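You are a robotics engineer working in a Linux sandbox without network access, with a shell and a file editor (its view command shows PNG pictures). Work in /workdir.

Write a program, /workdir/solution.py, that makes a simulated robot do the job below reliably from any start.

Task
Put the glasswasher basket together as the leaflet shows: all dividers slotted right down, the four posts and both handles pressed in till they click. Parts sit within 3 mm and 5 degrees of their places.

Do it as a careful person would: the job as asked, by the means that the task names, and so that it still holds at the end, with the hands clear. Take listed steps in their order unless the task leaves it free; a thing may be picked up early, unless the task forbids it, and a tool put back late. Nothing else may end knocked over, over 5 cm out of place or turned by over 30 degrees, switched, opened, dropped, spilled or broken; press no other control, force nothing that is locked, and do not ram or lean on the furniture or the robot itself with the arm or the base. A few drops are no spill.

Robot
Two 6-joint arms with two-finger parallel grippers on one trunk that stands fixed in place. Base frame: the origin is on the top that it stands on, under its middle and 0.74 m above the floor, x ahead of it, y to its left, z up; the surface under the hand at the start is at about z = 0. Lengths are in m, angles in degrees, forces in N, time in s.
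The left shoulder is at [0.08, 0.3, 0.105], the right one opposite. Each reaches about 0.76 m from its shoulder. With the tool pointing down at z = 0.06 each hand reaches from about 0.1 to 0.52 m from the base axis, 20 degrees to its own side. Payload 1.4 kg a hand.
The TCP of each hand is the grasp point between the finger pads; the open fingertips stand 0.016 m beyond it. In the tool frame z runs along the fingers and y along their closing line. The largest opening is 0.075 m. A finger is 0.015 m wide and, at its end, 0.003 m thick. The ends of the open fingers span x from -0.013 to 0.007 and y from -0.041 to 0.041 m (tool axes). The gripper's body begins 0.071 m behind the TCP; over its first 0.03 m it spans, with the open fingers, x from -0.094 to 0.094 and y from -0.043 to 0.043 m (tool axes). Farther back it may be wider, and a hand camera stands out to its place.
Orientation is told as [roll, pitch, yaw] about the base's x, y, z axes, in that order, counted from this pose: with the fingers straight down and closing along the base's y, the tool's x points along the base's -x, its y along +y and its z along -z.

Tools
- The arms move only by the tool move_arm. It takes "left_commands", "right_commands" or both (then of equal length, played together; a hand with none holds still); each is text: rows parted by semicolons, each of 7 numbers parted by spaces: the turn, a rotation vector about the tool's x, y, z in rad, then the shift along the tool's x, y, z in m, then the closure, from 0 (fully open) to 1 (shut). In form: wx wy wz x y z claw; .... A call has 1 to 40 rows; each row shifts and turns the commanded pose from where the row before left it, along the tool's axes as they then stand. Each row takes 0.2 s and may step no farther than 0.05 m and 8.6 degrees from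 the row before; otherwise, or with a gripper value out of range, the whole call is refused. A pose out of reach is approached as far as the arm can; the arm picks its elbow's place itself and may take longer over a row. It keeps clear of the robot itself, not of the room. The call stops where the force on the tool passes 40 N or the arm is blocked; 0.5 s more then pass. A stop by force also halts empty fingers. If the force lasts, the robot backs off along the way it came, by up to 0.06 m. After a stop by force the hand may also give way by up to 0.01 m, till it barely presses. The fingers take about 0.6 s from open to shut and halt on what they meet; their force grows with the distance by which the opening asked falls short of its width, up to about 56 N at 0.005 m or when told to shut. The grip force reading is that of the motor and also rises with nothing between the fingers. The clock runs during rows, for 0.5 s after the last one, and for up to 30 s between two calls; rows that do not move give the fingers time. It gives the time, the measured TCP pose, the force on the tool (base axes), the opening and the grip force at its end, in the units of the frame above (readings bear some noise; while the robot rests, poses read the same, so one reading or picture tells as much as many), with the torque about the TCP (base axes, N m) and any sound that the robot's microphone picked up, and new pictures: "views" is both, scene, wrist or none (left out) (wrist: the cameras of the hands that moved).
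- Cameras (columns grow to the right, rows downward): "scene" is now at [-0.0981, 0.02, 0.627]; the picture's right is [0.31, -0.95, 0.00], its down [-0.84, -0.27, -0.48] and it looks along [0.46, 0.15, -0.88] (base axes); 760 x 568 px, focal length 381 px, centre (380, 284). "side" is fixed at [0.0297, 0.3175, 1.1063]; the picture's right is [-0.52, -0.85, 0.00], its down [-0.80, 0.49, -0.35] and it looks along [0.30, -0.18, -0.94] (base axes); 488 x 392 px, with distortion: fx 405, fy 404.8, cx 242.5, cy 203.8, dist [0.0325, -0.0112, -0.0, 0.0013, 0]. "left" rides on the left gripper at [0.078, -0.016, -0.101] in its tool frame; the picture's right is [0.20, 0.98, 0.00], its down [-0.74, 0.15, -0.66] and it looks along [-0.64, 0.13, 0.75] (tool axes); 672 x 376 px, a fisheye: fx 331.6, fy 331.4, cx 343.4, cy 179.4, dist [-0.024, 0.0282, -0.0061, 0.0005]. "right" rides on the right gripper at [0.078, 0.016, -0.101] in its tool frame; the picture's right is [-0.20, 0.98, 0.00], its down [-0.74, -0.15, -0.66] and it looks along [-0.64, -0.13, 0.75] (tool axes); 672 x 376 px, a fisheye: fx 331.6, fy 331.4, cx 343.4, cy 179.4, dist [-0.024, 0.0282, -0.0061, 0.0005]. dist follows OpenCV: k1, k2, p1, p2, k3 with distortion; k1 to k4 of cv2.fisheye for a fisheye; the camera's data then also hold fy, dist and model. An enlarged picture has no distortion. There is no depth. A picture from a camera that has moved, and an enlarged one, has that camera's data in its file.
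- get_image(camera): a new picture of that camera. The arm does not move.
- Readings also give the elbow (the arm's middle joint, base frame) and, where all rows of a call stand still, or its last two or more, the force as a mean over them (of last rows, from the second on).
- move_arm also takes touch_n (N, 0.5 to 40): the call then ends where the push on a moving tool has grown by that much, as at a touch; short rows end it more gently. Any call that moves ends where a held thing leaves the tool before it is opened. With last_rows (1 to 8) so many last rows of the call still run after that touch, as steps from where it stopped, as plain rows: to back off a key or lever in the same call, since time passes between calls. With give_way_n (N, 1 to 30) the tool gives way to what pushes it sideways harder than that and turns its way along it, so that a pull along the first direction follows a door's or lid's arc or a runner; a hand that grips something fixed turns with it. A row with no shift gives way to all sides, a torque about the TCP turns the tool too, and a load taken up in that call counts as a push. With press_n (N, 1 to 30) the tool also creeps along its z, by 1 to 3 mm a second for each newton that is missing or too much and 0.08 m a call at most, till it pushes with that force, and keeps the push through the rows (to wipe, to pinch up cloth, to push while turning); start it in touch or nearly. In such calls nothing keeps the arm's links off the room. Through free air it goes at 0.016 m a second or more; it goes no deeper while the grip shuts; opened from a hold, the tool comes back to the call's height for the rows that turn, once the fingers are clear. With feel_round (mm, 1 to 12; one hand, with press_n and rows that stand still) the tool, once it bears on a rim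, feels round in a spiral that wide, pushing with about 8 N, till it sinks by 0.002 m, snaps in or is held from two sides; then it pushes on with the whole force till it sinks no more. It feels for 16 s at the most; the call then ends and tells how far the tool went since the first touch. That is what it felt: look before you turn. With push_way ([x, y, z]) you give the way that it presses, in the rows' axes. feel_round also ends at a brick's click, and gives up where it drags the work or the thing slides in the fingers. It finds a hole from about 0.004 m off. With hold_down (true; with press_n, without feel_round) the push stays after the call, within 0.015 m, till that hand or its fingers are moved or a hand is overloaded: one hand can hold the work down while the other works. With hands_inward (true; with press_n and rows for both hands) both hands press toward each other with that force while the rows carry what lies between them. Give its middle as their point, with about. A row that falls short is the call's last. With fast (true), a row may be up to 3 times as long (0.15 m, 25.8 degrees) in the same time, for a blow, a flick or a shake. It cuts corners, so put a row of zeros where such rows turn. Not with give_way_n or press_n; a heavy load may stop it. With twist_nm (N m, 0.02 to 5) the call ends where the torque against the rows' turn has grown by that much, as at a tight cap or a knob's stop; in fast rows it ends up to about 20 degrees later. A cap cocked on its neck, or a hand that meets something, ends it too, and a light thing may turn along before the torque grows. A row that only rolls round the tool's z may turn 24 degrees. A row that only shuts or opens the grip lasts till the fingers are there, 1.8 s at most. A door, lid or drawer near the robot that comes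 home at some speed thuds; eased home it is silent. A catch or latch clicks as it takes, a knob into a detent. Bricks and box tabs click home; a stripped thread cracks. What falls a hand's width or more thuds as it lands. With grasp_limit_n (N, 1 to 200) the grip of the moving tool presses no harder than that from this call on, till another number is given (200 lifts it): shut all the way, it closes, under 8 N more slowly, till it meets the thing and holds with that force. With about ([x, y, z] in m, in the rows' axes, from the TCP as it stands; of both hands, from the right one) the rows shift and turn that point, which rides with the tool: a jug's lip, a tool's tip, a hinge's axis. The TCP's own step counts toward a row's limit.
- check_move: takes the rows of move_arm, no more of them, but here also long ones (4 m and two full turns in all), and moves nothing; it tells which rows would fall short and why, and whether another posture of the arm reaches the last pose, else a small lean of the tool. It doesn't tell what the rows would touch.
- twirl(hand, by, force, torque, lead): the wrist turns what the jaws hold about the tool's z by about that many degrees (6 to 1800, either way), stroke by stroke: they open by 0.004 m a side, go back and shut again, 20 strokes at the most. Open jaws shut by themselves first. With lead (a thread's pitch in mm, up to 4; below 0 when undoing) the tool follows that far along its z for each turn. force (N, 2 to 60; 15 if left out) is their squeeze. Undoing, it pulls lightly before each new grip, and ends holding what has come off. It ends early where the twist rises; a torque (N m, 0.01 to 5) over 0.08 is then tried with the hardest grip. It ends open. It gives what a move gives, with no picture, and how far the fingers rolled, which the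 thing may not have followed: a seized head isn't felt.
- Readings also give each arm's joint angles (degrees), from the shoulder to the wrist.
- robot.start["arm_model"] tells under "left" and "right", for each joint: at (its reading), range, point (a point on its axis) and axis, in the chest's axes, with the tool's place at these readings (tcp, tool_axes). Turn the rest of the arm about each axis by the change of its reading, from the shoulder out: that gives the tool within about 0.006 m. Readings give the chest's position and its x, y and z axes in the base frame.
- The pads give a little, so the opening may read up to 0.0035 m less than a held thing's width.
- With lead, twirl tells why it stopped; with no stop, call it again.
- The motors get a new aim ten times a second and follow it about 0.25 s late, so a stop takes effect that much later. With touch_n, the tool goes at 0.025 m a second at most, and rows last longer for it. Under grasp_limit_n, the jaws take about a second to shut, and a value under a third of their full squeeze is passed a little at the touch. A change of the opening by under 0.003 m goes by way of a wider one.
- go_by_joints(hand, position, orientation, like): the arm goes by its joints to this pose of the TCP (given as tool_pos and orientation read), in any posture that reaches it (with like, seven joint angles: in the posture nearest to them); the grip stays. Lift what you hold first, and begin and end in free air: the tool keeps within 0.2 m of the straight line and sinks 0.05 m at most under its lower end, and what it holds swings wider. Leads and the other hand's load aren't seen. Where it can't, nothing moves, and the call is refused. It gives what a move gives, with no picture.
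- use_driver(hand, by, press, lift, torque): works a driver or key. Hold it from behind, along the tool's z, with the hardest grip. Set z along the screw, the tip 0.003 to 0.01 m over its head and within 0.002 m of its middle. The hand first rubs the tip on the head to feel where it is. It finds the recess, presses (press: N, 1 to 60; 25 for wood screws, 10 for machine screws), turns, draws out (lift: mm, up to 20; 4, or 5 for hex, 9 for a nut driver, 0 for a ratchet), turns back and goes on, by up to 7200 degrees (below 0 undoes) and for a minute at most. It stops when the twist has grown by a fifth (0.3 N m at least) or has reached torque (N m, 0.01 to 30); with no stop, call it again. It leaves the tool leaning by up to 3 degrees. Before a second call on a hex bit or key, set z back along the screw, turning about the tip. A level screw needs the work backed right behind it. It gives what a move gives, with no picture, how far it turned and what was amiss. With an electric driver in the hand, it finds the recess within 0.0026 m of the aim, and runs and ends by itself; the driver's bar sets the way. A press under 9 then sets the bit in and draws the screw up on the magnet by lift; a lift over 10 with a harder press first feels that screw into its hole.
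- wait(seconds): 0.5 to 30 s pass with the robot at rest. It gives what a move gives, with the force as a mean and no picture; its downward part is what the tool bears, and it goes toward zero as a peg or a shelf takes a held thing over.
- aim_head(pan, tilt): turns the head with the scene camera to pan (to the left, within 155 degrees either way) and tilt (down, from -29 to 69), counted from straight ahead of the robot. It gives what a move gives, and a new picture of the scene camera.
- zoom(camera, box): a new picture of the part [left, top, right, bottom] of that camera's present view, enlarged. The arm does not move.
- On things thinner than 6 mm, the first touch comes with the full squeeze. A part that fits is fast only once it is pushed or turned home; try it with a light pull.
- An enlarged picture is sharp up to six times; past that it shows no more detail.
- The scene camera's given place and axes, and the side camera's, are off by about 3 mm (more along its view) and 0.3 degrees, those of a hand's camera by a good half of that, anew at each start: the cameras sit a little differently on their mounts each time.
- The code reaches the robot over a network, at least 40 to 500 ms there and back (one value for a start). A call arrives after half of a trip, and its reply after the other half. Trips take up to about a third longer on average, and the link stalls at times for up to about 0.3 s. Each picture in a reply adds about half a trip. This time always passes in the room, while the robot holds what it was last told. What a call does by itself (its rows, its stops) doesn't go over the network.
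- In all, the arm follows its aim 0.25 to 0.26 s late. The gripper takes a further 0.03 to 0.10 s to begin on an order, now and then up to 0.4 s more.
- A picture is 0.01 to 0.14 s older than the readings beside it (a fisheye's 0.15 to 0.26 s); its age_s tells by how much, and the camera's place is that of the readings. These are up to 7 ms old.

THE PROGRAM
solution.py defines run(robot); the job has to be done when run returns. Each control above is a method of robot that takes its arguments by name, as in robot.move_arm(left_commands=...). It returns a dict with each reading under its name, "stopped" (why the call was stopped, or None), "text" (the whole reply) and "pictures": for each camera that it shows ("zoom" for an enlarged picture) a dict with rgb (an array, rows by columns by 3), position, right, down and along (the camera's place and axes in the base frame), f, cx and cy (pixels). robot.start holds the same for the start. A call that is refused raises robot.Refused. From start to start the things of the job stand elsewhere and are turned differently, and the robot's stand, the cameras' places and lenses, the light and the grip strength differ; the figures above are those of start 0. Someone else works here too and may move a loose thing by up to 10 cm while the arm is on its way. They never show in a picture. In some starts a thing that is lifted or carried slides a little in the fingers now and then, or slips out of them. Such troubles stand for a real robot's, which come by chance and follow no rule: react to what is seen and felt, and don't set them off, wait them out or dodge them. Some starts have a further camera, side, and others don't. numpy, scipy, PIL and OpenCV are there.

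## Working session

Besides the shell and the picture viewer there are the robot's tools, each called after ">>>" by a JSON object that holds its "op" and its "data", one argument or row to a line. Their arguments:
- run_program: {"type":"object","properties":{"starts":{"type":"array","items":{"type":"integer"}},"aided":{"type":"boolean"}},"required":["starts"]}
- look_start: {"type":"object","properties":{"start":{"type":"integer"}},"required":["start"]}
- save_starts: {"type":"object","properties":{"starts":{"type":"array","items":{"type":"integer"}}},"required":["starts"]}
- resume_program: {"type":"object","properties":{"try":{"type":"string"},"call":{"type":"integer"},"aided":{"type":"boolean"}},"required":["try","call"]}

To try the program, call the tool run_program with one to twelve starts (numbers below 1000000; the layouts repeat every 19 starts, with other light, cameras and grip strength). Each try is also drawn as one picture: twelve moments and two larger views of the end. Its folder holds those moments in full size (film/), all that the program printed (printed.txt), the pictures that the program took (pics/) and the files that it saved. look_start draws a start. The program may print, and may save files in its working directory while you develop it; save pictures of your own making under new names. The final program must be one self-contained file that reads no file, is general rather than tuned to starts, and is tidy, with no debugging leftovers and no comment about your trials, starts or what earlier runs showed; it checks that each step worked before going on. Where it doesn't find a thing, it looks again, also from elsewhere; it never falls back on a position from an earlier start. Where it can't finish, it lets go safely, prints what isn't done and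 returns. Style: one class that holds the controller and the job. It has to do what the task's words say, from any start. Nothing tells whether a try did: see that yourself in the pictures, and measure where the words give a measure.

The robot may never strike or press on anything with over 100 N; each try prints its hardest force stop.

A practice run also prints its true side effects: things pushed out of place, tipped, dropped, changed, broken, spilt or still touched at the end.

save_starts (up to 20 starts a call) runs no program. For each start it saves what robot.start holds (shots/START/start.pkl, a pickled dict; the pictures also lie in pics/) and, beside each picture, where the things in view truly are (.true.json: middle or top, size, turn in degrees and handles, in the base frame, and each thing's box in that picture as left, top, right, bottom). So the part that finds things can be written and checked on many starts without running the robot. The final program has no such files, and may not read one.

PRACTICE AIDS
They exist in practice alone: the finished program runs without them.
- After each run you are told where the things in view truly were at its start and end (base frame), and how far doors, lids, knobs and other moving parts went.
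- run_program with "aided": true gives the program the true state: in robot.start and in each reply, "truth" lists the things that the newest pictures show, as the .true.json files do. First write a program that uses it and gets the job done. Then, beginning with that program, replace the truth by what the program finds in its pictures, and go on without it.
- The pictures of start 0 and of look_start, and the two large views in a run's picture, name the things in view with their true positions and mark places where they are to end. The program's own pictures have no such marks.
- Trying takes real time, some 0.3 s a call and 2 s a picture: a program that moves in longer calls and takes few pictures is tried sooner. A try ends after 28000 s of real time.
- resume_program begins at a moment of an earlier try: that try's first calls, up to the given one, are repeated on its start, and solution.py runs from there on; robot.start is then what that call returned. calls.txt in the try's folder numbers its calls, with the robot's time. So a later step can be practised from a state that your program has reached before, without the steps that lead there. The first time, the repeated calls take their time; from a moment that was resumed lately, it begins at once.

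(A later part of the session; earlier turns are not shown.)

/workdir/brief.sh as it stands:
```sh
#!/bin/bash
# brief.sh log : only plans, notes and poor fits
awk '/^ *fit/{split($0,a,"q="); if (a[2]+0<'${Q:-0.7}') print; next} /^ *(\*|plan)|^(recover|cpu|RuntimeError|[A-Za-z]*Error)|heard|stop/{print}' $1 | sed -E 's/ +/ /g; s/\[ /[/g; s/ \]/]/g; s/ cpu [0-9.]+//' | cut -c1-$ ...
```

```bash
cd /workdir && cat src/e_job.py
```

```text
# ---------------------------------------------------------------- the job

FULL_OPENING = .075
HOVER = .022
RELAY_COST, IMPOSSIBLE = 5, 1000
ATTEMPTS = 6


def raised(T, height):
    return pose(height * Z) @ T


def over(tools, top):
    """Poses above these from which a hand can safely look at a part with this top."""
    back = tools @ pose(-.025 * Z)
    return pose(np.maximum(0, top + .038 - back[..., 2:3, 3]) * Z) @ back


def on_table(T):
    return pose(T[:3, 3] * (1, 1, 0), turn_of(T) * Z)


def sits(kind, T, place):
    """Whether a part that was seen at T is in this place."""
    return T is not None and np.abs(apply(inv(place) @ T, kind.ends) - kind.ends).max() < .004


def penalty(shortfall):
    return np.maximum(shortfall, 0) ** 2


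class BasketAssembly:
    """The controller and the job.  A step that fails raises RuntimeError."""

    def __init__(self, robot):
        self.robot, self.state = robot, robot.start
        self.pictures = dict(robot.start['pictures'])
        self.gains = {name: white_balance(picture['rgb']) for name, picture in self.pictures.items()}
        self.arms = [arm_geometry(robot.start, side) for side in ('left', 'right')]
        for arm in self.arms:
            arm.command = self.reading(arm)
            arm.mount = inv(arm.command) @ camera_pose(self.pictures[arm.side])
            arm.opening, arm.load, arm.in_step = FULL_OPENING, None, False
            arm.twist, arm.offset, arm.offsets = np.zeros(3), np.zeros(3), []
        self.levelling, self.heading = pose(), 0
        self.basket = None
        self.seated, self.loose = [], []
        self.snapped = False
        self.failures = (RuntimeError, robot.Refused)
        self.pans = [Record(pose=None, racks=racks, parts=list(stock)) for racks, stock in zip(RACKS, STOCKS)]
        self.fixtures = [(Record(boxes=np.array([(-.04, 0, .35, .07, .03, .35)])), pose())]

    # ------------------------------------------------------------ readings

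    def reading(self, arm):
        angles = Rotation.from_euler('xyz', self.state[arm.side + '_orientation'], degrees=True)
        return pose(self.state[arm.side + '_tool_pos'], angles.as_rotvec()) @ HAND_DOWN

    def joints(self, arm):
        return np.radians(self.state[arm.side + '_joint angles'])[JOINTS]

    def tool(self, arm):
        return corrected(arm, self.reading(arm))

    def other(self, arm):
        return self.arms[arm is self.arms[0]]

    def eye(self):
        return apply(self.levelling, self.pictures['scene']['position'])

    def body(self, arm):
        hand = hand_balls(arm.sign, self.state[arm.side + '_gripper_width'])
        return np.vstack([link_balls(arm, self.joints(arm)), carried(self.tool(arm), hand)])

    def assembly(self):
        return [(BASKET, pose())] + self.seated + self.loose

    def things(self):
        """All that stands on the table, as far as it is known."""
        things = list(self.fixtures)
        if self.basket is not None:
            things += placed(self.basket, self.assembly())
        for pan in self.pans:
            if pan.pose is not None:
                things += placed(pan.pose, [(PAN, pose())] + pan.racks + pan.parts)
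        return things

    def loads(self):
        return [(arm.load.kind, self.tool(arm) @ inv(arm.load.grip)) for arm in self.arms if arm.load]

    # ------------------------------------------------------------ moving

    def play(self, arm, commands, rest=2):
        """Sends the hand through these poses, as read, or as near to them as it gets."""
        commands = list(commands) or [arm.command]
        commands = tool_at(arm, joints_for(arm, np.array(commands + commands[-1:] * rest)))
        closure = np.clip(1 - arm.opening / FULL_OPENING, 0, 1)
        for batch in np.split(commands, range(40, len(commands), 40)):
            steps = inv([arm.command, *batch[:-1]]) @ batch
            rows = np.c_[turn_of(steps), steps[:, :3, 3], np.full(len(steps), closure)]
            text = '; '.join(' '.join(f'{value:.6f}' for value in row) for row in rows)
            self.state = self.robot.move_arm(**{arm.side + '_commands': text})
            arm.command = batch[-1]
            self.snapped |= 'snap' in self.state['text']
            if self.state['stopped'] or 'out of reach' in self.state['text']:
                arm.command, arm.in_step = self.reading(arm), False
                raise RuntimeError(self.state['stopped'] or f'the {arm.side} arm fell short')
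            if arm.load and not self.holds(arm, arm.load.kind):
                raise RuntimeError(f'the {arm.load.kind.name} has slipped out')

    def holds(self, arm, kind):
        return max(kind.thickness - .0045, .001) < self.state[arm.side + '_gripper_width'] < kind.thickness + .003

    def get_in_step(self, arm):
        """Rows count from the robot's commanded pose; this makes that pose known."""
        here = {'position': 'tool_pos', 'orientation': 'orientation', 'like': 'joint angles'}
        reading = self.reading(arm)
        with suppress(self.robot.Refused):
            self.state = self.robot.go_by_joints(hand=arm.side, **{
                name: list(self.state[f'{arm.side}_{key}']) for name, key in here.items()})
            arm.command, arm.in_step = reading, True

    def glide(self, arm, *commands, step=.012, **options):
        way = []
        for start, end in zip((arm.command,) + commands, commands):
            way += between(start, end, step)
        self.play(arm, way, **options)

    def set_opening(self, arm, opening):
        arm.opening = opening
        self.play(arm, [], rest=4)

    def settle(self, arm, tool):
        """Brings the hand to a nearby true pose, making up for the joints' friction."""
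        target = corrected(arm, tool, -1)
        for share in (1, .9, .7, .7):
            miss = inv(self.reading(arm)) @ target
            if np.linalg.norm(miss[:3, 3]) < 1.5 * MM and np.linalg.norm(turn_of(miss)) < .8 * DEG:
                return
            self.glide(arm, arm.command @ pose(share * miss[:3, 3], share * turn_of(miss)))
            if self.lag(arm) > .02:
                raise RuntimeError(f'the {arm.side} hand is held up')

    def lag(self, arm):
        return np.linalg.norm(arm.command[:3, 3] - self.reading(arm)[:3, 3])

    def route(self, arm, start, end):
        """Joint angles along a short way that keeps the hand and its load clear."""
        things, neighbour = self.things(), self.body(self.other(arm))
        own = hand_balls(arm.sign, max(arm.opening, self.state[arm.side + '_gripper_width']))
        if arm.load:
            own = np.vstack([own, carried(inv(arm.load.grip), arm.load.kind.balls)])

        def dense(corners, count):
            share = np.linspace(0, 1, count, endpoint=False)[:, None]
            return np.vstack([a + share * (b - a) for a, b in zip(corners, corners[1:])] + [end])

        def judge(vias):
            q = dense([start, *vias, end], 9)
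            tools, links = corrected(arm, tool_at(arm, q)), link_balls(arm, q)
            balls = np.concatenate([carried(tools, own), links[:, 7:]], 1)
            room = np.minimum(clearance(balls, things), gap(balls, neighbour) - .01)
            room = np.minimum(room, gap(carried(tools, own), links[:, :7]))
            steps = np.linalg.norm(np.diff(balls[:, ::6, :3], axis=0), axis=2).max(1)
            gone = np.r_[0, steps.cumsum()]
            wanted = np.minimum(.03, np.minimum(room[0] + .25 * gone, room[-1] + .25 * (gone[-1] - gone)))
            risk = penalty((wanted - room) / .005).max() + penalty(1 - slack(arm, q[1:-1])).max()
            return gone[-1] + risk, risk, vias

        def drawn_back(q, height):
            for _ in range(3):
                slopes = jacobian(arm, q) * np.array([1, 1, 1, .2, .2, .2])[:, None]
                slopes[:, 3] *= q[3] < arm.limits[3, 1] - 8 * DEG
                q = q + slopes.T @ np.linalg.solve(slopes @ slopes.T + 1e-4 * np.eye(6), np.r_[Z, 0 * Z]) * height / 3
            return q

        best = judge([start + (end - start) / 3, end + (start - end) / 3])
        for a, b in product((.03, .07, .12), repeat=2):
            if best[1] > .1:
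                best = min(best, judge([drawn_back(start, a), drawn_back(end, b)]), key=lambda way: way[0])
        random = np.random.default_rng(0)
        for attempt in range(250):
            if best[1] < .1 + attempt / 200:
                break
            change = random.normal(size=(2, 6)) * random.choice([3, 8, 20]) * DEG * (random.random((2, 6)) < .5)
            best = min(best, judge(best[2] + change), key=lambda way: way[0])
        if best[1] > 25:
            raise RuntimeError(f'no clear way for the {arm.side} arm')
        return dense([start, *best[2], end], 40)

    def travel(self, arm, tool):
        """Takes the hand through free air to a true pose."""
        if not arm.in_step:
            self.get_in_step(arm)
        if arm.offsets:
            arm.offset = min(arm.offsets, key=lambda known: np.linalg.norm(known[0] - tool[:3, 3]))[1]
        target = corrected(arm, tool, -1)
        end = joints_for(arm, target)
        if np.linalg.norm((tool_at(arm, end) - target)[:3, 3]) > .015:
            raise RuntimeError(f'the {arm.side} arm does not reach there')
        way = tool_at(arm, self.route(arm, self.joints(arm), end))
        steps = inv(way[:-1]) @ way[1:]
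        length = np.r_[0, np.maximum(np.linalg.norm(steps[:, :3, 3], axis=1) / .03,
                                     np.linalg.norm(turn_of(steps), axis=1) / (6 * DEG)).cumsum()]
        rows = np.arange(int(length[-1]) + 4)
        pace = np.minimum(1, (np.minimum(rows, rows[::-1]) + 1) / 4).cumsum()
        marks = np.searchsorted(length, pace[:-1] / pace[-1] * length[-1])
        self.glide(arm, *way[marks], target, step=.045)

    def park(self, arm):
        """Takes the arm out of the head camera's sight of the work."""
        place = arm.points[0] * (1, 1, 0) + (.24, .02 * arm.sign, .38)
        if np.linalg.norm(self.tool(arm)[:3, 3] - place) > .03:
            self.travel(arm, pose(place, -80 * DEG * Y) @ HAND_DOWN)

    # ------------------------------------------------------------ looking

    def aim_head(self, heading):
        before = camera_pose(self.pictures['scene'])
        self.state = self.robot.aim_head(pan=float(heading), tilt=55)
        self.pictures['scene'] = self.state['pictures']['scene']
        turn = camera_pose(self.pictures['scene']) @ inv(before)
        self.levelling, self.heading = turn @ self.levelling @ inv(turn), heading

    def look_round(self, find, name):
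        """Calls find with the head turned this way and that till it gives something."""
        for heading in (self.heading, self.heading, 45, -45, 0):
            self.aim_head(heading)
            found = find()
            if found is not None:
                return found
        raise RuntimeError(name + ' is not in sight')

    def view(self, camera, picture, correction):
        image = cv2.GaussianBlur(picture['rgb'].astype(np.float32) * self.gains[camera], (0, 0), .8)
        return Record(image=image, pose=correction @ camera_pose(picture), focal=picture['f'],
                      centre=np.array([picture['cx'], picture['cy']]), things=[],
                      balls=np.vstack([self.body(arm) for arm in self.arms]))

    def scene_view(self, points=None):
        """The head camera's picture, enlarged round these points."""
        whole = self.view('scene', self.pictures['scene'], self.levelling)
        size = np.array(whole.image.shape[1::-1])
        pixels = np.array([0 * size, size]) if points is None else project(whole, points)[0]
        half = size / 2 * np.clip(((np.ptp(pixels, axis=0) + 24) / size).max(), 1 / 6, 1)
        middle = np.clip((pixels.min(0) + pixels.max(0)) / 2, half, size - half)
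        box = [int(value) for value in (*(middle - half), *(middle + half))]
        return self.view('scene', self.robot.zoom(camera='scene', box=box)['pictures']['zoom'], self.levelling)

    def wrist_view(self, arm):
        height, width = self.pictures[arm.side]['rgb'].shape[:2]
        box = [int(.14 * width), 0, int(.86 * width), int(.7 * height)]
        picture = self.robot.zoom(camera=arm.side, box=box)['pictures']['zoom']
        return self.view(arm.side, picture, self.tool(arm) @ inv(self.reading(arm)))

    def learn_hand(self, arm, tool):
        """Notes how far the true pose of the hand is from its reading."""
        reading = self.reading(arm)
        wrist = link_poses(arm, self.joints(arm))[4, :3, :3]
        arm.twist, arm.offset = turn_of(tool @ inv(reading)) @ wrist, (tool - reading)[:3, 3]
        arm.offsets = [known for known in arm.offsets if np.linalg.norm(known[0] - tool[:3, 3]) > .05]
        arm.offsets.append((tool[:3, 3], arm.offset))

    def locate_hand(self, arm, group, where, things=()):
        """Learns where the hand truly is from its camera's view of a group with a known pose."""
        view, tool = self.wrist_view(arm), self.tool(arm)
        view.things = list(things)
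        result = solve([(group, where, view, [-1])], [doubt(tool, 1.5 if arm.offsets else 3, 6)], tries=8)
        if result.quality < .5:
            raise RuntimeError(f'the camera of the {arm.side} hand does not show what it should')
        self.learn_hand(arm, result.moves[0] @ tool)

    def search_basket(self):
        """Searches all that the head camera sees for the basket."""
        for guess in search([(BASKET, pose())], self.scene_view()):
            if self.basket is not None and dot(guess[:3, 0], self.basket[:3, 0]) < 0:
                guess = guess @ flat(0, 0, 0, 180)
            view = self.scene_view(apply(guess, corners_of([(BASKET, pose())])))
            view.things = self.loads()
            result = fit(self.assembly(), view, guess, (.4, .4, 2), 8)
            if result.quality > .5:
                return result.pose
        return None

    def find_basket(self):
        """Finds the basket, faces it and corrects the head camera's pose by it."""
        seen = self.look_round(self.search_basket, 'the basket')
        self.heading = .7 * np.arctan2(seen[1, 3], seen[0, 3]) / DEG
        self.level_camera(self.look_round(self.search_basket, 'the basket'))

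    def level_camera(self, seen):
        """Corrects the head camera's pose so that the basket stands flat on the table."""
        eye = self.eye()
        upright = pose(turn=np.cross(seen[:3, 2], Z))
        ray = upright[:3, :3] @ (seen[:3, 3] - eye)
        self.basket = upright @ seen
        self.basket[:3, 3] = eye - ray * eye[2] / ray[2]
        self.levelling = self.basket @ inv(seen) @ self.levelling

    def check_basket(self, view):
        """Follows the basket in a scene view; tells whether it was found near its last place."""
        view.things = self.loads()
        result = fit(self.assembly(), view, on_table(self.basket), (.15, .15, 1), (4, 4, .5), enough=.6)
        if result.quality > .55:
            self.basket = result.pose
        return result.quality > .55

    def measure_pan(self, pan, guess):
        """Measures where a pan near this pose and the parts in it stand."""
        group, others = pan.racks + pan.parts, placed(self.basket, self.assembly()) + self.loads()
        view = self.scene_view(apply(guess, corners_of(group)))
        view.things = others
        result = fit(group, view, guess, (.3, .3, 2), (6, 6, 1.5))
        if result.quality < .55:
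            return None
        pan.pose = on_table(result.pose)
        for index, (kind, local) in enumerate(pan.parts):
            view.things = others + placed(result.pose, pan.racks + pan.parts[:index] + pan.parts[index + 1:])
            own = fit([(kind, pose())], view, result.pose @ local, .1, (.2 if kind.pins else 4, .2, .2), enough=.6)
            if own.quality > .55:
                pan.parts[index] = kind, inv(result.pose) @ own.pose
        return pan

    def search_pan(self, pan):
        view = self.scene_view()
        view.things = placed(self.basket, self.assembly()) + self.loads()
        guesses = search(pan.racks + pan.parts, view)
        return next((pan for guess in guesses if self.measure_pan(pan, guess)), None)

    def find_pan(self, pan):
        if pan.pose is None or not self.measure_pan(pan, pan.pose):
            ahead = self.heading
            self.look_round(lambda: self.search_pan(pan), 'a pan')
            self.aim_head(ahead)

    def sight_load(self, arm):
        """Measures the hand and the part in it against the basket; gives the part's pose.
        The pads keep the part in their plane, and it is taken to stay where it was gripped
        unless the pictures clearly show otherwise."""
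        load, tool = arm.load, self.tool(arm)
        guess, held = tool @ inv(load.first_grip), [(load.kind, pose())]
        nearby = self.basket @ pose(np.clip(apply(inv(self.basket), guess[:3, 3]), -.1, .1) * (1, 1, 0) + .07 * Z)
        scene = self.scene_view(np.vstack([corners_of(placed(guess, held)),
                                           apply(nearby, np.array(rectangle(0, 0, .1, .06)) @ [X, Y])]))
        self.check_basket(scene)
        wrist = self.wrist_view(arm)
        beyond = Record(**{**vars(wrist), 'things': placed(guess, held)})
        scene.things = wrist.things = placed(self.basket, self.assembly())
        sightings = [(held, guess, scene, (1, 1)), (held, guess, wrist, (0, 1)),
                     (self.assembly(), self.basket, beyond, (-1, 0))]
        result = solve(sightings, [doubt(tool, 1, 4), doubt(tool, (.06, .2, .06), (.5, 1, .5))])
        if result.quality < .7:
            slid = solve(sightings, [doubt(tool, 1, 4), doubt(tool, (.06, 8, .06), (8, 1, 8))])
            if slid.quality > max(result.quality + .08, .55):
                result, load.first_grip = slid, inv(slid.pose) @ slid.moves[0] @ tool
        if result.quality < .5:
            raise RuntimeError(f'the {load.kind.name} and the basket are not seen as they should be')
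        self.learn_hand(arm, result.moves[0] @ tool)
        load.grip = inv(result.pose) @ result.moves[0] @ tool
        return result.pose

    # ------------------------------------------------------------ planning

    def stance_costs(self, arm, tools, opening, away, things):
        """How awkward it is for the hand to work at each pose and to get away from it."""
        shape, tools = tools.shape[:-2], tools.reshape(-1, 4, 4)
        costs = np.full(len(tools), np.inf)
        stations = np.stack([tools, away(tools)], 1)
        q = joints_for(arm, corrected(arm, stations, -1))
        room = slack(arm, q).min(1)
        able = room > 1
        if able.any():
            hand, links = carried(stations[able], hand_balls(arm.sign, opening)), link_balls(arm, q[able])
            balls = np.concatenate([hand, links[..., 7:, :]], 2)
            free = np.min([clearance(balls, things), gap(hand, links[..., :7, :]) - .004,
                           gap(balls[..., ::3, :], self.body(self.other(arm))) - .01], (0, 2))
            costs[able] = np.where(free > 1.5 * MM, penalty((12 - room[able]) / 3)
                                   + penalty((12 - free / MM) / 5), np.inf)
        return costs.reshape(shape)

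    def fitting_costs(self, arm, kind, place, grips):
        """For each grip, the least cost of fitting the part, and the pose that it then has."""
        goals = self.basket @ place @ kind.turns
        tools = goals[:, None] @ grips
        costs = self.stance_costs(arm, tools, kind.thickness + .012,
                                  lambda T: raised(T, kind.entry + HOVER), self.things() + [(kind, goals[0])])
        hand, eye = hand_balls(arm.sign, kind.thickness), self.eye()
        for i, j in np.argwhere(np.isfinite(costs)):
            tool = raised(tools[i, j], kind.entry)
            balls = np.vstack([carried(tool, hand), link_balls(arm, joints_for(arm, tool))])
            costs[i, j] += 4 * hidden(apply(raised(goals[i], kind.entry), kind.spots), eye, balls=balls).mean()
        tilt = np.arccos(np.clip(-grips[:, 2, 2], -1, 1)) / DEG
        costs += (grips[:, 0, 3] / .04) ** 2 + ((tilt - 20) / 25) ** 2
        return costs.min(0), goals[costs.argmin(0)]

    def taking_costs(self, arm, kind, where):
        """For each grip, the least cost of taking the part from there, and the hand's pose for it."""
        top = corners_of([(kind, where)])[:, 2].max()
        tools = where @ kind.turns[:, None] @ kind.grips
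        costs = self.stance_costs(arm, tools, kind.thickness + .016, lambda T: over(T, top),
                                  self.things() + [(kind, where)])
        return costs.min(0) + (kind.grips[:, 0, 3] / .1) ** 2, where @ kind.turns[costs.argmin(0)]

    def plan(self, kind, sources, places, first=None):
        """Shares the places out among the parts and plans the hardest move, or that of the first part.
        If no arm does well both at a part and at its place, the part is first stood in another place."""
        def table(costs, poses):
            return np.array([[costs(arm, T)[0] for arm in self.arms] for T in poses])

        put = table(lambda arm, place: self.fitting_costs(arm, kind, place, kind.grips), places)
        take = table(lambda arm, T: self.taking_costs(arm, kind, T), sources + [self.basket @ T for T in places])
        moves = np.minimum(take[:, None] + put, IMPOSSIBLE)
        direct, onward = np.split(moves.min((2, 3)), [len(sources)])
        ways = direct[..., None] + np.where(np.eye(len(places)), 0, RELAY_COST + onward)
        costs = ways.min(1)
        source, goal = max(zip(*linear_sum_assignment(costs)),
                           key=lambda pair: (pair[0] == first, costs[pair] % IMPOSSIBLE))
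        if costs[source, goal] >= IMPOSSIBLE:
            raise RuntimeError(f'no way to bring a {kind.name} to its place')
        place = ways[source, :, goal].argmin()
        side, grip = np.unravel_index(moves[source, place].argmin(), moves.shape[2:])
        return Record(arm=self.arms[side], source=source, grip=kind.grips[grip], place=places[place], goal=places[goal],
                      pose=self.taking_costs(self.arms[side], kind, sources[source])[1][grip], cost=costs[source, goal])
```

```bash
cd /workdir && cat src/f_steps.py
```

```text
    # ------------------------------------------------------------ steps

    def survey(self):
        """Finds the basket and the pans, and where the hands truly are."""
        unknown = (Record(boxes=np.array([(.4, 0, 0, .3, 1, .095)])), pose())
        self.fixtures.append(unknown)
        for arm in self.arms:
            self.park(arm)
        self.fixtures.pop()
        self.find_basket()
        for pan in self.pans:
            self.find_pan(pan)
        self.fence_off_leaflet()
        for arm in self.arms:
            self.calibrate(arm)
            self.park(arm)

    def fence_off_leaflet(self):
        """The leaflet leans close behind the basket, between the pans."""
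        middle = self.basket[:3, 3]
        side = unit(self.pans[0].pose[:3, 3] - self.pans[1].pose[:3, 3])
        ahead = np.cross(side, Z) * np.sign(np.cross(side, Z) @ middle)
        depth = ((corners_of([(BASKET, self.basket)]) - middle) @ ahead).max() + .02
        foot = frame(middle + depth * ahead, [ahead, np.cross(Z, ahead), Z])
        self.fixtures.append((Record(boxes=np.array([(.05, 0, .14, .05, .21, .14)])),
                              foot @ pose(turn=18 * DEG * Y)))

    def calibrate(self, arm):
        middle = self.basket[:3, 3]
        toward = unit((middle - arm.points[0]) * (1, 1, 0))
        heading = pose(turn=np.arctan2(toward[1], toward[0]) * Z)
        choices = np.array(list(product((.08, .12, .16, .2), (10, 20, 30))))
        tools = np.array([pose(middle - short * toward + .16 * Z) @ heading @ pose(turn=-tilt * DEG * Y) @ HAND_DOWN
                          for short, tilt in choices])
        costs = self.stance_costs(arm, tools, FULL_OPENING, lambda T: raised(T, -.02), self.things())
        for index in np.argsort(costs + choices @ (10, .05))[:3]:
            self.travel(arm, tools[index])
            with suppress(RuntimeError):
                return self.locate_hand(arm, self.assembly(), self.basket)
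        raise RuntimeError(f'the {arm.side} hand cannot be located')

    def fetch(self, kind, places):
        """Takes a part that stands loose in the basket, or else one from its pan; gives the arm."""
        pan = next(pan for pan, stock in zip(self.pans, STOCKS) if any(each is kind for each, _ in stock))
        if self.loose:
            stock, where, group, things = self.loose, self.basket, self.assembly(), []
        else:
            self.find_pan(pan)
            stock, where, group = pan.parts, pan.pose, pan.parts + pan.racks
            things = placed(self.basket, self.assembly())
        sources = [T for each, T in placed(self.basket, self.loose) + placed(pan.pose, pan.parts) if each is kind]
        if not sources:
            raise RuntimeError(f'no {kind.name} is left')
        plan = self.plan(kind, sources, places, 0 if self.loose else None)
        arm, tool = plan.arm, plan.pose @ plan.grip
        top = corners_of([(kind, plan.pose)])[:, 2].max()
        arm.opening = max(kind.thickness + .016, .028)
        self.travel(arm, over(tool, top))
        for station in (over(tool, top - .018), tool):
            self.locate_hand(arm, group, where, things)
            self.settle(arm, station)
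        self.set_opening(arm, 0)
        if not self.holds(arm, kind):
            raise RuntimeError(f'the fingers missed the {kind.name}')
        grip = inv(plan.pose) @ self.tool(arm)
        grip = pose(grip[:3, 3] * (1, 0, 1), np.cross(grip[:3, 1], Y)) @ pose(turn=turn_of(grip))
        stock.pop([i for i, (each, _) in enumerate(stock) if each is kind][plan.source])
        arm.load = Record(kind=kind, grip=grip, first_grip=grip, plan=plan, pan=pan)
        self.snapped = False
        self.lift(arm)
        return arm

    def lift(self, arm):
        """Raises the held part clear, starting with a light pull; one that is fast is let go again."""
        kind, start, before = arm.load.kind, arm.command, self.load_in_basket(arm)[:3, 3]
        if (np.abs(before) > (.19, .15, .075)).any():
            return self.glide(arm, raised(start, .03), step=.008)
        if not self.snapped:
            self.glide(arm, raised(start, .03), step=.008)
            if self.load_in_basket(arm)[2, 3] > before[2] + .012 or self.state[arm.side + '_force'][2] > -8:
                return self.glide(arm, raised(start, max(.03, .09 - before[2])), step=.008)
            self.glide(arm, start)
        self.snapped = kind.pins
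        self.leave(arm, final=True)
        raise RuntimeError(f'the {kind.name} is fast')

    def come_down(self, arm, command, sway):
        """Reaches a pose from above with every joint turning the same way each time."""
        above = raised(command, .03)
        aside = tool_at(arm, joints_for(arm, above) + sway)
        self.glide(arm, raised(arm.command, above[2, 3] - arm.command[2, 3]), aside, aside, above, above,
                   *between(above, command, .006), step=.009, rest=3)

    def miss(self, arm, local, height=None, share=.8):
        """Looks where the held part is.  Gives how far its ends are from their places, its lean,
        and the command that takes away a share of the miss and, if wanted, brings it to a height."""
        seen = self.sight_load(arm)
        goal, ends = self.basket @ local, arm.load.kind.ends
        off = inv(goal) @ seen
        rise = 0 if height is None else height - off[2, 3]
        wanted = goal @ pose(off[:3, 3] * (1 - share, 1 - share, 1) + share * rise * Z, (1 - share) * turn_of(off))
        command = corrected(arm, wanted @ inv(seen) @ corrected(arm, arm.command), -1)
        return apply(off, ends) - ends, np.linalg.norm(off[:2, 2]), command

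    def load_in_basket(self, arm):
        return inv(self.basket) @ self.tool(arm) @ inv(arm.load.grip)

    def height(self, arm, local):
        return (self.load_in_basket(arm) - local)[2, 3]

    def enter(self, arm, local):
        """Brings the held part close over its place, then tries it lightly till it goes in."""
        kind = arm.load.kind
        q = joints_for(arm, arm.command)
        rise = q - joints_for(arm, raised(arm.command, -.018))
        sway = np.sign(rise) * np.maximum(np.array([1.2, 2, 2, 2, 2, 2.5]) * DEG - np.abs(rise), 0)
        self.sight_load(arm)
        command = corrected(arm, raised(self.basket @ local, kind.entry + .01) @ arm.load.grip, -1)
        for share in (1, .8, .6, .6, .6):
            self.come_down(arm, command, sway)
            ends, lean, command = self.miss(arm, local, kind.entry + .005, share)
            if np.abs(ends[:, :2]).max() < 2.2 * MM and np.ptp(ends[:, 2]) < 3 * MM and lean < 1.5 * DEG:
                break
        for depth in [.013] + [.001] * 9:
            self.come_down(arm, raised(command, -depth), sway)
            ends, _, command = self.miss(arm, local)
            if ends[:, 2].max() < kind.entry - .0035 and np.abs(ends[:, 1]).max() < .004:
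                return
        raise RuntimeError(f'the {kind.name} does not go in')

    def slot_down(self, arm, local):
        """Lowers a divider in its channels; where its slots meet others, it may need a shove."""
        self.glide(arm, raised(arm.command, .04 - self.height(arm, local)), step=.005)
        ends, _, command = self.miss(arm, local)
        if np.abs(ends[:, 1]).max() > .005:
            raise RuntimeError(f'the {arm.load.kind.name} has missed its channel')
        self.glide(arm, command, raised(command, .02 - self.height(arm, local)), step=.003)
        lengthwise = (self.basket @ local)[:3, 0]
        for shove in (.005, -.005, .009, -.009):
            if self.height(arm, local) > .027:
                self.glide(arm, pose(shove * lengthwise) @ arm.command, arm.command, step=.002)
        if self.height(arm, local) > .027:
            self.glide(arm, self.reading(arm))
        else:
            self.glide(arm, raised(arm.command, -.002 - self.height(arm, local)), step=.004)

    def press_home(self, arm, local):
        """Pushes a handle or a post straight down, harder and harder, till it snaps in."""
        self.glide(arm, raised(arm.command, -self.height(arm, local)), step=.003)
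        resting, start, q = arm.command, self.reading(arm), joints_for(arm, arm.command)
        lever = (self.basket @ local - self.tool(arm))[:3, 3]
        give = jacobian(arm, q).T @ np.r_[-Z, np.cross(Z, lever)] / STIFFNESS
        for force in np.arange(2.5, 21, 2.5):
            if self.snapped or np.linalg.norm((self.reading(arm) - start)[:3, 3]) > .012:
                break
            self.glide(arm, tool_at(arm, q + force * give), step=.004, rest=1)
        self.glide(arm, resting)

    def release(self, arm):
        opening, arm.load = arm.load.kind.thickness + .012, None
        self.set_opening(arm, opening)
        self.glide(arm, raised(arm.command, .04))
        self.park(arm)

    def inspect(self, kind, guesses):
        """Measures a part that stands near one of these poses in the basket."""
        view = self.scene_view(corners_of(placed(self.basket, [(BASKET, pose())] + [(kind, T) for T in guesses])))
        self.check_basket(view)
        view.things = placed(self.basket, [each for each in self.assembly() if each[1] is not guesses[0]])
        result = max((fit([(kind, pose())], view, self.basket @ guess, (1, .5, .3), (1, .5, 1.5), enough=.6)
                      for guess in guesses), key=lambda result: result.quality)
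        return inv(self.basket) @ result.pose if result.quality > .5 else None

    def leave(self, arm, final):
        """Lets the held part go in the basket and notes how it stands there; tells if it is done."""
        kind, last = arm.load.kind, self.load_in_basket(arm)
        places = next(places for each, places in STEPS if each is kind)
        last, place = min(product(last @ kind.turns, places),
                          key=lambda pair: np.abs((pair[0] - pair[1]) * (1, 1, 1, 10)).sum())
        self.loose.append((kind, last))
        self.release(arm)
        self.loose.clear()
        stands = self.inspect(kind, [place, last] if last[2, 3] > place[2, 3] + .01 else [place])
        done = self.snapped or final and not kind.pins and sits(kind, stands, place)
        if done:
            self.seated.append((kind, place))
        else:
            self.loose.append((kind, last if stands is None else stands))
        return done

    def install(self, arm, places):
        """Puts the held part in the place that was planned for it, if its grip allows."""
        kind, plan = arm.load.kind, arm.load.plan
        options = [(*self.fitting_costs(arm, kind, place, arm.load.grip[None]), place) for place in places]
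        _, (goal,), place = min(options, key=lambda option: option[0][0] + 10 * (option[2] is not plan.place))
        final, local = place is plan.goal or len(places) == 1, inv(self.basket) @ goal
        self.travel(arm, raised(goal, kind.entry + HOVER) @ arm.load.grip)
        self.enter(arm, local)
        if not kind.pins:
            self.slot_down(arm, local)
        elif final:
            self.press_home(arm, local)
        else:
            self.glide(arm, raised(arm.command, .004 - self.height(arm, local)), step=.003)
        if not self.leave(arm, final) and final:
            raise RuntimeError(f'the {kind.name} is not right down')

    def seek(self, arm):
        """Looks for a part that has slipped out: in its place, and where it was taken from."""
        kind, plan, pan = arm.load.kind, arm.load.plan, arm.load.pan
        self.release(arm)
        stands = self.inspect(kind, [plan.place, inv(self.basket) @ plan.pose])
        if stands is not None and (np.abs(stands[:2, 3]) < (.19, .15)).all():
            self.loose.append((kind, stands))
        elif stands is not None:
            pan.parts.append((kind, inv(pan.pose) @ self.basket @ stands))
        else:
            print(f'A {kind.name} has slipped out and is lost')

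    def recover(self):
        """Gets the hands clear after a step has failed, and looks where the basket is."""
        for arm in self.arms:
            if arm.load and not self.holds(arm, arm.load.kind):
                self.seek(arm)
            if not arm.load and arm.opening == 0:
                self.set_opening(arm, .035)
            if arm.load:
                self.glide(arm, self.reading(arm))
                self.lift(arm)
            else:
                if self.tool(arm)[2, 3] < .15:
                    self.glide(arm, raised(self.reading(arm), .01), raised(self.reading(arm), .06))
                self.park(arm)
        if not self.check_basket(self.scene_view(corners_of([(BASKET, self.basket)]))):
            for arm in self.arms:
                self.park(arm)
            self.find_basket()

    def put_back(self, arm):
        """Sets the held part down where it was taken from."""
        tool = arm.load.plan.pose @ arm.load.grip
        with suppress(*self.failures):
            self.travel(arm, raised(tool, .035))
        for _ in range(60):
            if self.tool(arm)[2, 3] > tool[2, 3] and self.state[arm.side + '_force'][2] < 8:
                self.glide(arm, raised(arm.command, -.005))
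        self.release(arm)

    def open_places(self, places):
        return [place for place in places if not any(place is taken for _, taken in self.seated)]

    def fit_next(self, kind, places):
        """Fits one more part, trying again after what goes wrong."""
        count, failures = len(self.seated), 0
        while len(self.seated) == count:
            try:
                if failures:
                    self.recover()
                if len(self.seated) == count:
                    self.install(next((arm for arm in self.arms if arm.load), None) or self.fetch(kind, places), places)
            except self.failures as failure:
                failures += 1
                if failures == ATTEMPTS:
                    raise
                print('Trying again:', failure)

    def run(self):
        try:
            self.survey()
            for kind, places in STEPS:
                while self.open_places(places):
                    self.fit_next(kind, self.open_places(places))
            self.seated = [(kind, place) for kind, place in self.seated
                           if sits(kind, self.inspect(kind, [place]), place)]
        except self.failures as failure:
            print('Stopped:', failure)
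            for arm in self.arms:
                with suppress(*self.failures):
                    (self.put_back if arm.load else self.park)(arm)
        for kind, places in STEPS:
            if self.open_places(places):
                print(f'Not done: {len(self.open_places(places))} of the {kind.name}s')


def run(robot):
    BasketAssembly(robot).run()
```

>>> {"op": "run_program", "data": {
  "starts": [19],
  "aided": true
}}

```text
start 19: the program ran to its end; ended at 951 s after 455 calls; force stops 0; side effects: none; picture: runs/019_start19/film.png
truly, at the start (base frame, m): glasswasher basket middle [0.302, 0.203, 0.036], turned -87.0 degrees; long divider middle [0.386, 0.543, 0.034], turned 10.0 degrees; long divider middle [0.395, 0.494, 0.034], turned 10.0 degrees; cross divider middle [0.318, -0.073, 0.034], turned -94.0 degrees; cross divider middle [0.315, -0.118, 0.034], turned -94.0 degrees; cross divider middle [0.312, -0.163, 0.034], turned -94.0 degrees; cross divider middle [0.309, -0.208, 0.034], turned -94.0 degrees; stacking post middle [0.501, -0.085, 0.052], turned -94.0 degrees; stacking post middle [0.498, -0.13, 0.052], turned -94.0 degrees; stacking post middle [0.495, -0.175, 0.052], turned -94.0 degrees; stacking post middle [0.492, -0.22, 0.052], turned -94.0 degrees; basket handle middle [0.291, 0.598, 0.039], turned -80.0 degrees; basket handle middle [0.459, 0.626, 0.039], turned -80.0 degrees; basket post pan middle [0.356, -0.143, 0.012], turned -94.0 degrees; glasswasher basket leaflet middle [0.605, 0.2, 0.133], turned -92.0 degrees; basket handle pan middle [0.384, 0.558, 0.012], turned -80.0 degrees
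truly, at the end (base frame, m): glasswasher basket middle [0.301, 0.203, 0.036], turned -87.0 degrees; long divider middle [0.343, 0.205, 0.036], turned -87.0 degrees; long divider middle [0.259, 0.201, 0.036], turned -87.0 degrees; cross divider middle [0.304, 0.169, 0.036], turned -87.0 degrees; cross divider middle [0.296, 0.304, 0.036], turned -87.0 degrees; cross divider middle [0.3, 0.236, 0.036], turned -87.0 degrees; cross divider middle [0.306, 0.102, 0.036], turned -87.0 degrees; stacking post middle [0.423, 0.384, 0.102], turned -42.0 degrees; stacking post middle [0.179, 0.022, 0.102], turned -148.0 degrees; stacking post middle [0.442, 0.036, 0.102], turned -72.0 degrees; stacking post middle [0.16, 0.369, 0.102], turned 20.0 degrees; basket handle middle [0.31, 0.026, 0.089], turned -87.0 degrees; basket handle middle [0.291, 0.38, 0.089], turned -87.0 degrees; basket post pan middle [0.356, -0.144, 0.012], turned -94.0 degrees
seated 12
```

```bash
cd /workdir && ./brief.sh runs/019_start19/log.txt | head -120; tail -2 runs/019_start19/log.txt
```

```text
 plan left (0,53,30) cost 2.7 [388.73 544.73 4.1] to [0. -42.2 6.]
 * align [[-1.1, -0.7, 75.5], [-1.1, -1.2, 73.7]] lean 1.1
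 fit 15 long d q=0.65 [0.91 0.41 0.62] [374, 83, 131] [0. 0. 0. -0.1 -0.2 -0.3] [-0.1 0. 0.1 2.8 -1. 3.5]
 * align [[0.8, -0.6, 56.7], [0.8, 0.3, 56.3]] lean 0.1
 * align [[0.6, -0.6, 40.4], [0.6, 0.4, 39.8]] lean 0.3
 * align inspect long divider 1 [[-0.4, -0.4, 0.4], [-0.4, -0.4, 0.7]]
 plan left (0,53,20) cost 2.5 [397.1 495.38 4.11] to [0. 42.2 6.]
 * align [[-1.7, -1.8, 78.1], [-1.8, -2.8, 73.5]] lean 1.0
 * align [[-0.9, -0.5, 71.5], [-0.9, 0.7, 71.0]] lean 0.3
 * align [[0.1, -1.3, 58.5], [0.1, -0.8, 59.1]] lean 0.4
 fit 33 long d q=0.68 [0.95 0.41 0.7] [330, 68, 324] [0. 0. 0. 0. 0.5 -0.3] [-0.1 0.3 0.1 2.9 -1.1 2.3]
 * align [[-1.4, -0.6, 37.8], [-1.4, 0.6, 36.9]] lean 0.4
 * align inspect long divider 1 [[0.4, -0.1, 1.0], [0.4, -0.8, 0.4]]
 plan left (-18,53,40) cost 8.4 [311.44 -162.57 3.99] to [33.8 0. 6.]
 * align [[-3.5, 1.7, 77.4], [-3.5, 2.1, 74.6]] lean 0.8
 * align [[0.4, -0.2, 70.5], [0.4, 0.1, 70.1]] lean 0.1
 * align [[-0.3, -0.3, 59.3], [-0.3, 0.2, 58.1]] lean 0.3
 * align [[0.2, -0.2, 40.6], [0.2, -0.0, 40.7]] lean 0.1
 * align inspect cross divider 1 [[-0.3, 0.1, 0.1], [-0.3, 0.1, 0.2]]
 plan right (-18,53,40) cost 6.4 [308.12 -207.47 3.95] to [-101.4 0. 6.]
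 * align [[-3.2, -0.8, 68.6], [-3.2, 0.5, 65.5]] lean 1.6
 * align [[-0.7, -0.5, 68.9], [-0.7, 0.6, 69.1]] lean 0.1
 * align [[-0.6, 0.0, 61.9], [-0.6, 0.2, 61.4]] lean 0.2
 * align [[-0.6, -0.7, 37.5], [-0.6, -0.6, 37.1]] lean 0.1
 * align inspect cross divider 1 [[-0.1, -0.5, 0.5], [-0.1, -1.0, 0.7]]
 plan left (0,53,20) cost 4.5 [317.87 -72.66 3.97] to [-33.8 0. 6.]
 * align [[-2.8, 1.5, 76.1], [-2.8, 2.1, 73.1]] lean 1.0
 * align [[1.1, -0.3, 71.1], [1.1, -0.2, 71.8]] lean 0.3
 * align [[-0.6, -0.2, 58.3], [-0.6, -0.4, 58.6]] lean 0.1
 * align [[-0.5, 0.0, 41.7], [-0.5, -0.0, 42.7]] lean 0.4
 * align inspect cross divider 1 [[-0.1, -0.0, 0.2], [-0.1, 0.1, 0.1]]
 plan left (0,53,30) cost 3.4 [314.51 -117.53 3.95] to [101.4 0. 6.]
 * align [[-3.9, 1.6, 78.5], [-4.0, 1.0, 74.9]] lean 0.9
 fit 90 cross q=0.69 [0.77 0.55 0.75] [128, 76, 615] [0.1 -0. 0. -0. 0.3 -0.1] [-0.1 -0.2 -0.1 1.5 -0.6 1.8]
 * align [[-0.1, 0.8, 71.4], [-0.1, -0.1, 71.8]] lean 0.1
 * align [[0.3, -0.9, 58.4], [0.3, 0.0, 58.5]] lean 0.2
 fit 95 cross q=0.69 [0.79 0.52 0.74] [97, 63, 516] [-0. 0. -0.1 -0.2 0.6 0.] [-0.1 -0.2 -0. 1.3 -0.8 1.7]
 * align [[2.4, 0.3, 35.8], [2.4, 0.7, 40.0]] lean 1.0
 * align inspect cross divider 1 [[-0.1, -0.3, 0.5], [-0.1, 0.1, 0.5]]
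 plan left (16,63,20) cost 3.0 [293.04 599.58 5.55] to [-177. 0. 56.]
 * align [[-2.8, 1.0, 22.8], [-2.8, 1.0, 21.5]] lean 1.4
 * align [[-0.5, -0.8, 21.2], [-0.5, -0.7, 21.5]] lean 0.2
 * align [[-0.4, -0.2, 8.8], [-0.4, -0.6, 8.8]] lean 0.0
 #246 l t=520 n=2 p [332.5 35.8 113.7] lag [-1.42 3.46 -9.29] [0.93 1.27 -0.04] F [2.4, -3.4, 5.0] w 0.0130 q [47. 20. 83. 66. 107. 47.] ['heard: snap
 * align inspect handle 1 [[0.2, 0.1, -0.7], [0.2, 0.0, -0.7]]
 plan left (0,63,30) cost 2.9 [460.82 627.38 5.59] to [177. 0. 56.]
 * align [[-2.6, -1.4, 28.0], [-2.6, -1.7, 26.0]] lean 1.2
 * align [[-0.2, -0.2, 22.5], [-0.2, -0.4, 22.3]] lean 0.1
 * align [[-0.4, 0.2, 6.8], [-0.4, 0.0, 6.4]] lean 0.2
 #280 l t=586 n=3 p [294.3 377.4 111.1] lag [-10.12 -2.98 -12.14] [-0.8 3.24 0.26] F [0.9, 2.0, 6.0] w 0.0128 q [-20. -21. 126. 48. 83. -16.] ['heard:
 * align inspect handle 1 [[0.4, -0.0, -0.5], [0.4, -0.2, -0.3]]
 plan right (0,76,30) cost 16.9 [490.92 -220.13 5.87] to [-174. 131.5 56.] RELAY
 * align [[-1.5, -2.7, 21.6]] lean 1.1
 * align [[0.8, 1.2, 20.7]] lean 0.3
 * align [[0.1, 0.3, 8.3]] lean 0.2
 * align inspect post 1 [[-0.0, -0.1, -0.2]]
 plan left (0,46,20) cost 6.0 [180.5 23.01 54.78] to [174. 131.5 56.]
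 fit 139 basket q=0.66 [0.66] [418] [0.1 0.8 -0.1 -1.5 -1.5 0.]
 fit 140 basket q=0.65 [0.65] [393] [0. 0. 0.3 -0.3 -0.9 0.2]
 fit 142 post q=0.62 [0.72 0.46 0.69] [47, 83, 333] [1.7 0.6 -1.2 0.3 -2.3 4.2] [0. -0.2 -0. -1.8 -0.3 -0.4]
 fit 143 post q=0.66 [0.77 0.53 0.68] [44, 86, 332] [1.7 0.5 -1.3 0.4 -2.4 4.3] [0. -1.2 -0. -1.7 -0.2 0.1]
 fit 145 post q=0.60 [0.69 0.48 0.63] [58, 85, 299] [-0. -0. -0.2 0.4 -0.1 0.7] [0. -0.2 -0. -1.2 -0.3 -0.6]
 fit 146 post q=0.61 [0.68 0.52 0.63] [57, 83, 301] [-0. -0. -0.2 0.5 -0.1 0.9] [0. -1.3 -0. -1.1 -0.3 -0.1]
 * align [[-2.7, 0.7, 28.7]] lean 1.2
 fit 148 post q=0.58 [0.71 0.43 0.61] [56, 84, 282] [0. 0. -0. 0.6 -0.3 -0.1] [0. -0.2 -0. -1.8 -0.2 -0.]
 fit 149 post q=0.63 [0.79 0.48 0.61] [56, 84, 283] [0. 0. -0.1 0.7 -0.4 -0.1] [0. -0.8 -0. -1.9 -0.2 0.3]
 * align [[-0.5, -0.6, 19.9]] lean 0.2
 fit 151 post q=0.61 [0.8 0.39 0.66] [40, 69, 261] [0. -0. 0.2 0. -0.2 -0.1] [0. -0.1 -0. -1.2 -0.5 0.4]
 fit 152 post q=0.63 [0.86 0.44 0.66] [36, 70, 260] [-0.1 -0. 0.2 0. -0.3 -0.3] [0. -0.6 -0. -1.5 -0.5 0.5]
 * align [[0.4, 0.5, 8.5]] lean 0.1
 #342 l t=726 n=1 p [159.4 367. 97.4] lag [-3.13 -3.01 -7.68] [-0.8 0.98 -0.07] F [2.0, -0.9, 4.4] w 0.0185 q [-24. -38. 136. 74. 109. 52.] ['heard: s
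 * align inspect post 1 [[0.6, 0.0, -0.1]]
 plan left (0,61,50) cost 7.2 [499.94 -85.3 6.01] to [174. -131.5 56.]
 * align [[-2.2, 0.1, 32.3]] lean 0.5
 * align [[0.7, 0.1, 20.8]] lean 0.7
 * align [[0.6, 0.8, 8.1]] lean 0.3
 #373 l t=796 n=5 p [428.3 383.4 103.9] lag [-8.94 -1.56 -19.24] [-0.23 3.46 -0.12] F [-1.7, 0.0, 2.5] w 0.0183 q [-10. -7. 127. 12. 98. 4.] ['heard: 
 * align inspect post 1 [[0.2, 0.0, -0.3]]
 plan right (0,76,30) cost 5.8 [496.84 -130.21 5.95] to [-174. 131.5 56.]
 * align [[0.3, -4.3, 21.2]] lean 1.3
 * align [[0.7, 0.9, 20.6]] lean 0.3
 * align [[0.4, 0.7, 9.4]] lean 0.6
 #405 r t=864 n=3 p [189.4 25.7 131.9] lag [-6.8 -6.81 -9.04] [-2.38 2.01 0.61] F [2.3, 1.8, 2.5] w 0.0184 q [76. 6. 98. 58. 117. 52.] ['heard: snap']
 * align inspect post 1 [[-0.0, -0.1, -0.6]]
 plan right (0,76,40) cost 4.0 [493.86 -175.1 5.9] to [-174. -131.5 56.]
 * align [[-1.5, -3.2, 16.4]] lean 1.1
 * align [[-0.3, 0.7, 19.1]] lean 0.3
 * align [[-0.5, 0.2, 7.7]] lean 0.3
 #438 r t=928 n=5 p [449.6 40.9 136.5] lag [-5.89 -2.22 -4.15] [-1.29 1.4 0.26] F [4.8, 3.1, 3.1] w 0.0176 q [46. 31. 69. 43. 110. 20.] ['heard: snap'
 * align inspect post 1 [[-0.1, -0.0, -0.3]]
 * align inspect long divider 1 [[-0.1, -0.3, 0.4], [-0.1, -0.1, 0.7]]
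 * align inspect long divider 1 [[-0.2, -0.2, 0.8], [-0.2, -0.2, 1.0]]
 * align inspect cross divider 1 [[-0.2, 0.1, 0.1], [-0.2, -0.2, 0.5]]
 * align inspect cross divider 1 [[0.0, -0.4, 0.4], [0.0, -1.1, 0.6]]
 * align inspect cross divider 1 [[-0.0, 0.1, -0.0], [-0.0, -0.1, 0.1]]
 * align inspect cross divider 1 [[-0.1, -0.4, 0.6], [-0.1, -0.0, 0.7]]
 * align inspect handle 1 [[0.2, 0.3, -0.9], [0.2, 0.1, -0.8]]
 * align inspect handle 1 [[0.3, -0.0, -0.4], [0.3, -0.2, -0.2]]
 * align inspect post 1 [[0.4, -0.0, -0.0]]
 * align inspect post 1 [[0.1, -0.0, -0.3]]
 * align inspect post 1 [[0.1, -0.0, -0.6]]
 * align inspect post 1 [[-0.1, 0.0, -0.3]]
cpu 55 real 1619
 * PRINT seated 12
cpu 55 real 1619
 * PRINT seated 12
```

```bash
cd /workdir && cat brief.sh show.sh
```

```text
#!/bin/bash
# brief.sh log : only plans, notes and poor fits
awk '/^ *fit/{split($0,a,"q="); if (a[2]+0<'${Q:-0.7}') print; next} /^ *(\*|plan)|^(recover|cpu|RuntimeError|[A-Za-z]*Error)|heard|stop/{print}' $1 | sed -E 's/ +/ /g; s/\[ /[/g; s/ \]/]/g; s/ cpu [0-9.]+//' | cut -c1-${W:-150}
#!/bin/bash
# show.sh log from-pattern count : compact log
grep -v -E '^(route|park|locate_hand|plan_fetch|fetch)|route cpu' $1 | sed -E 's/ +/ /g; s/\[ /[/g; s/ \]/]/g; s/ cpu [0-9.]+//' | cut -c1-${W:-190}
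```

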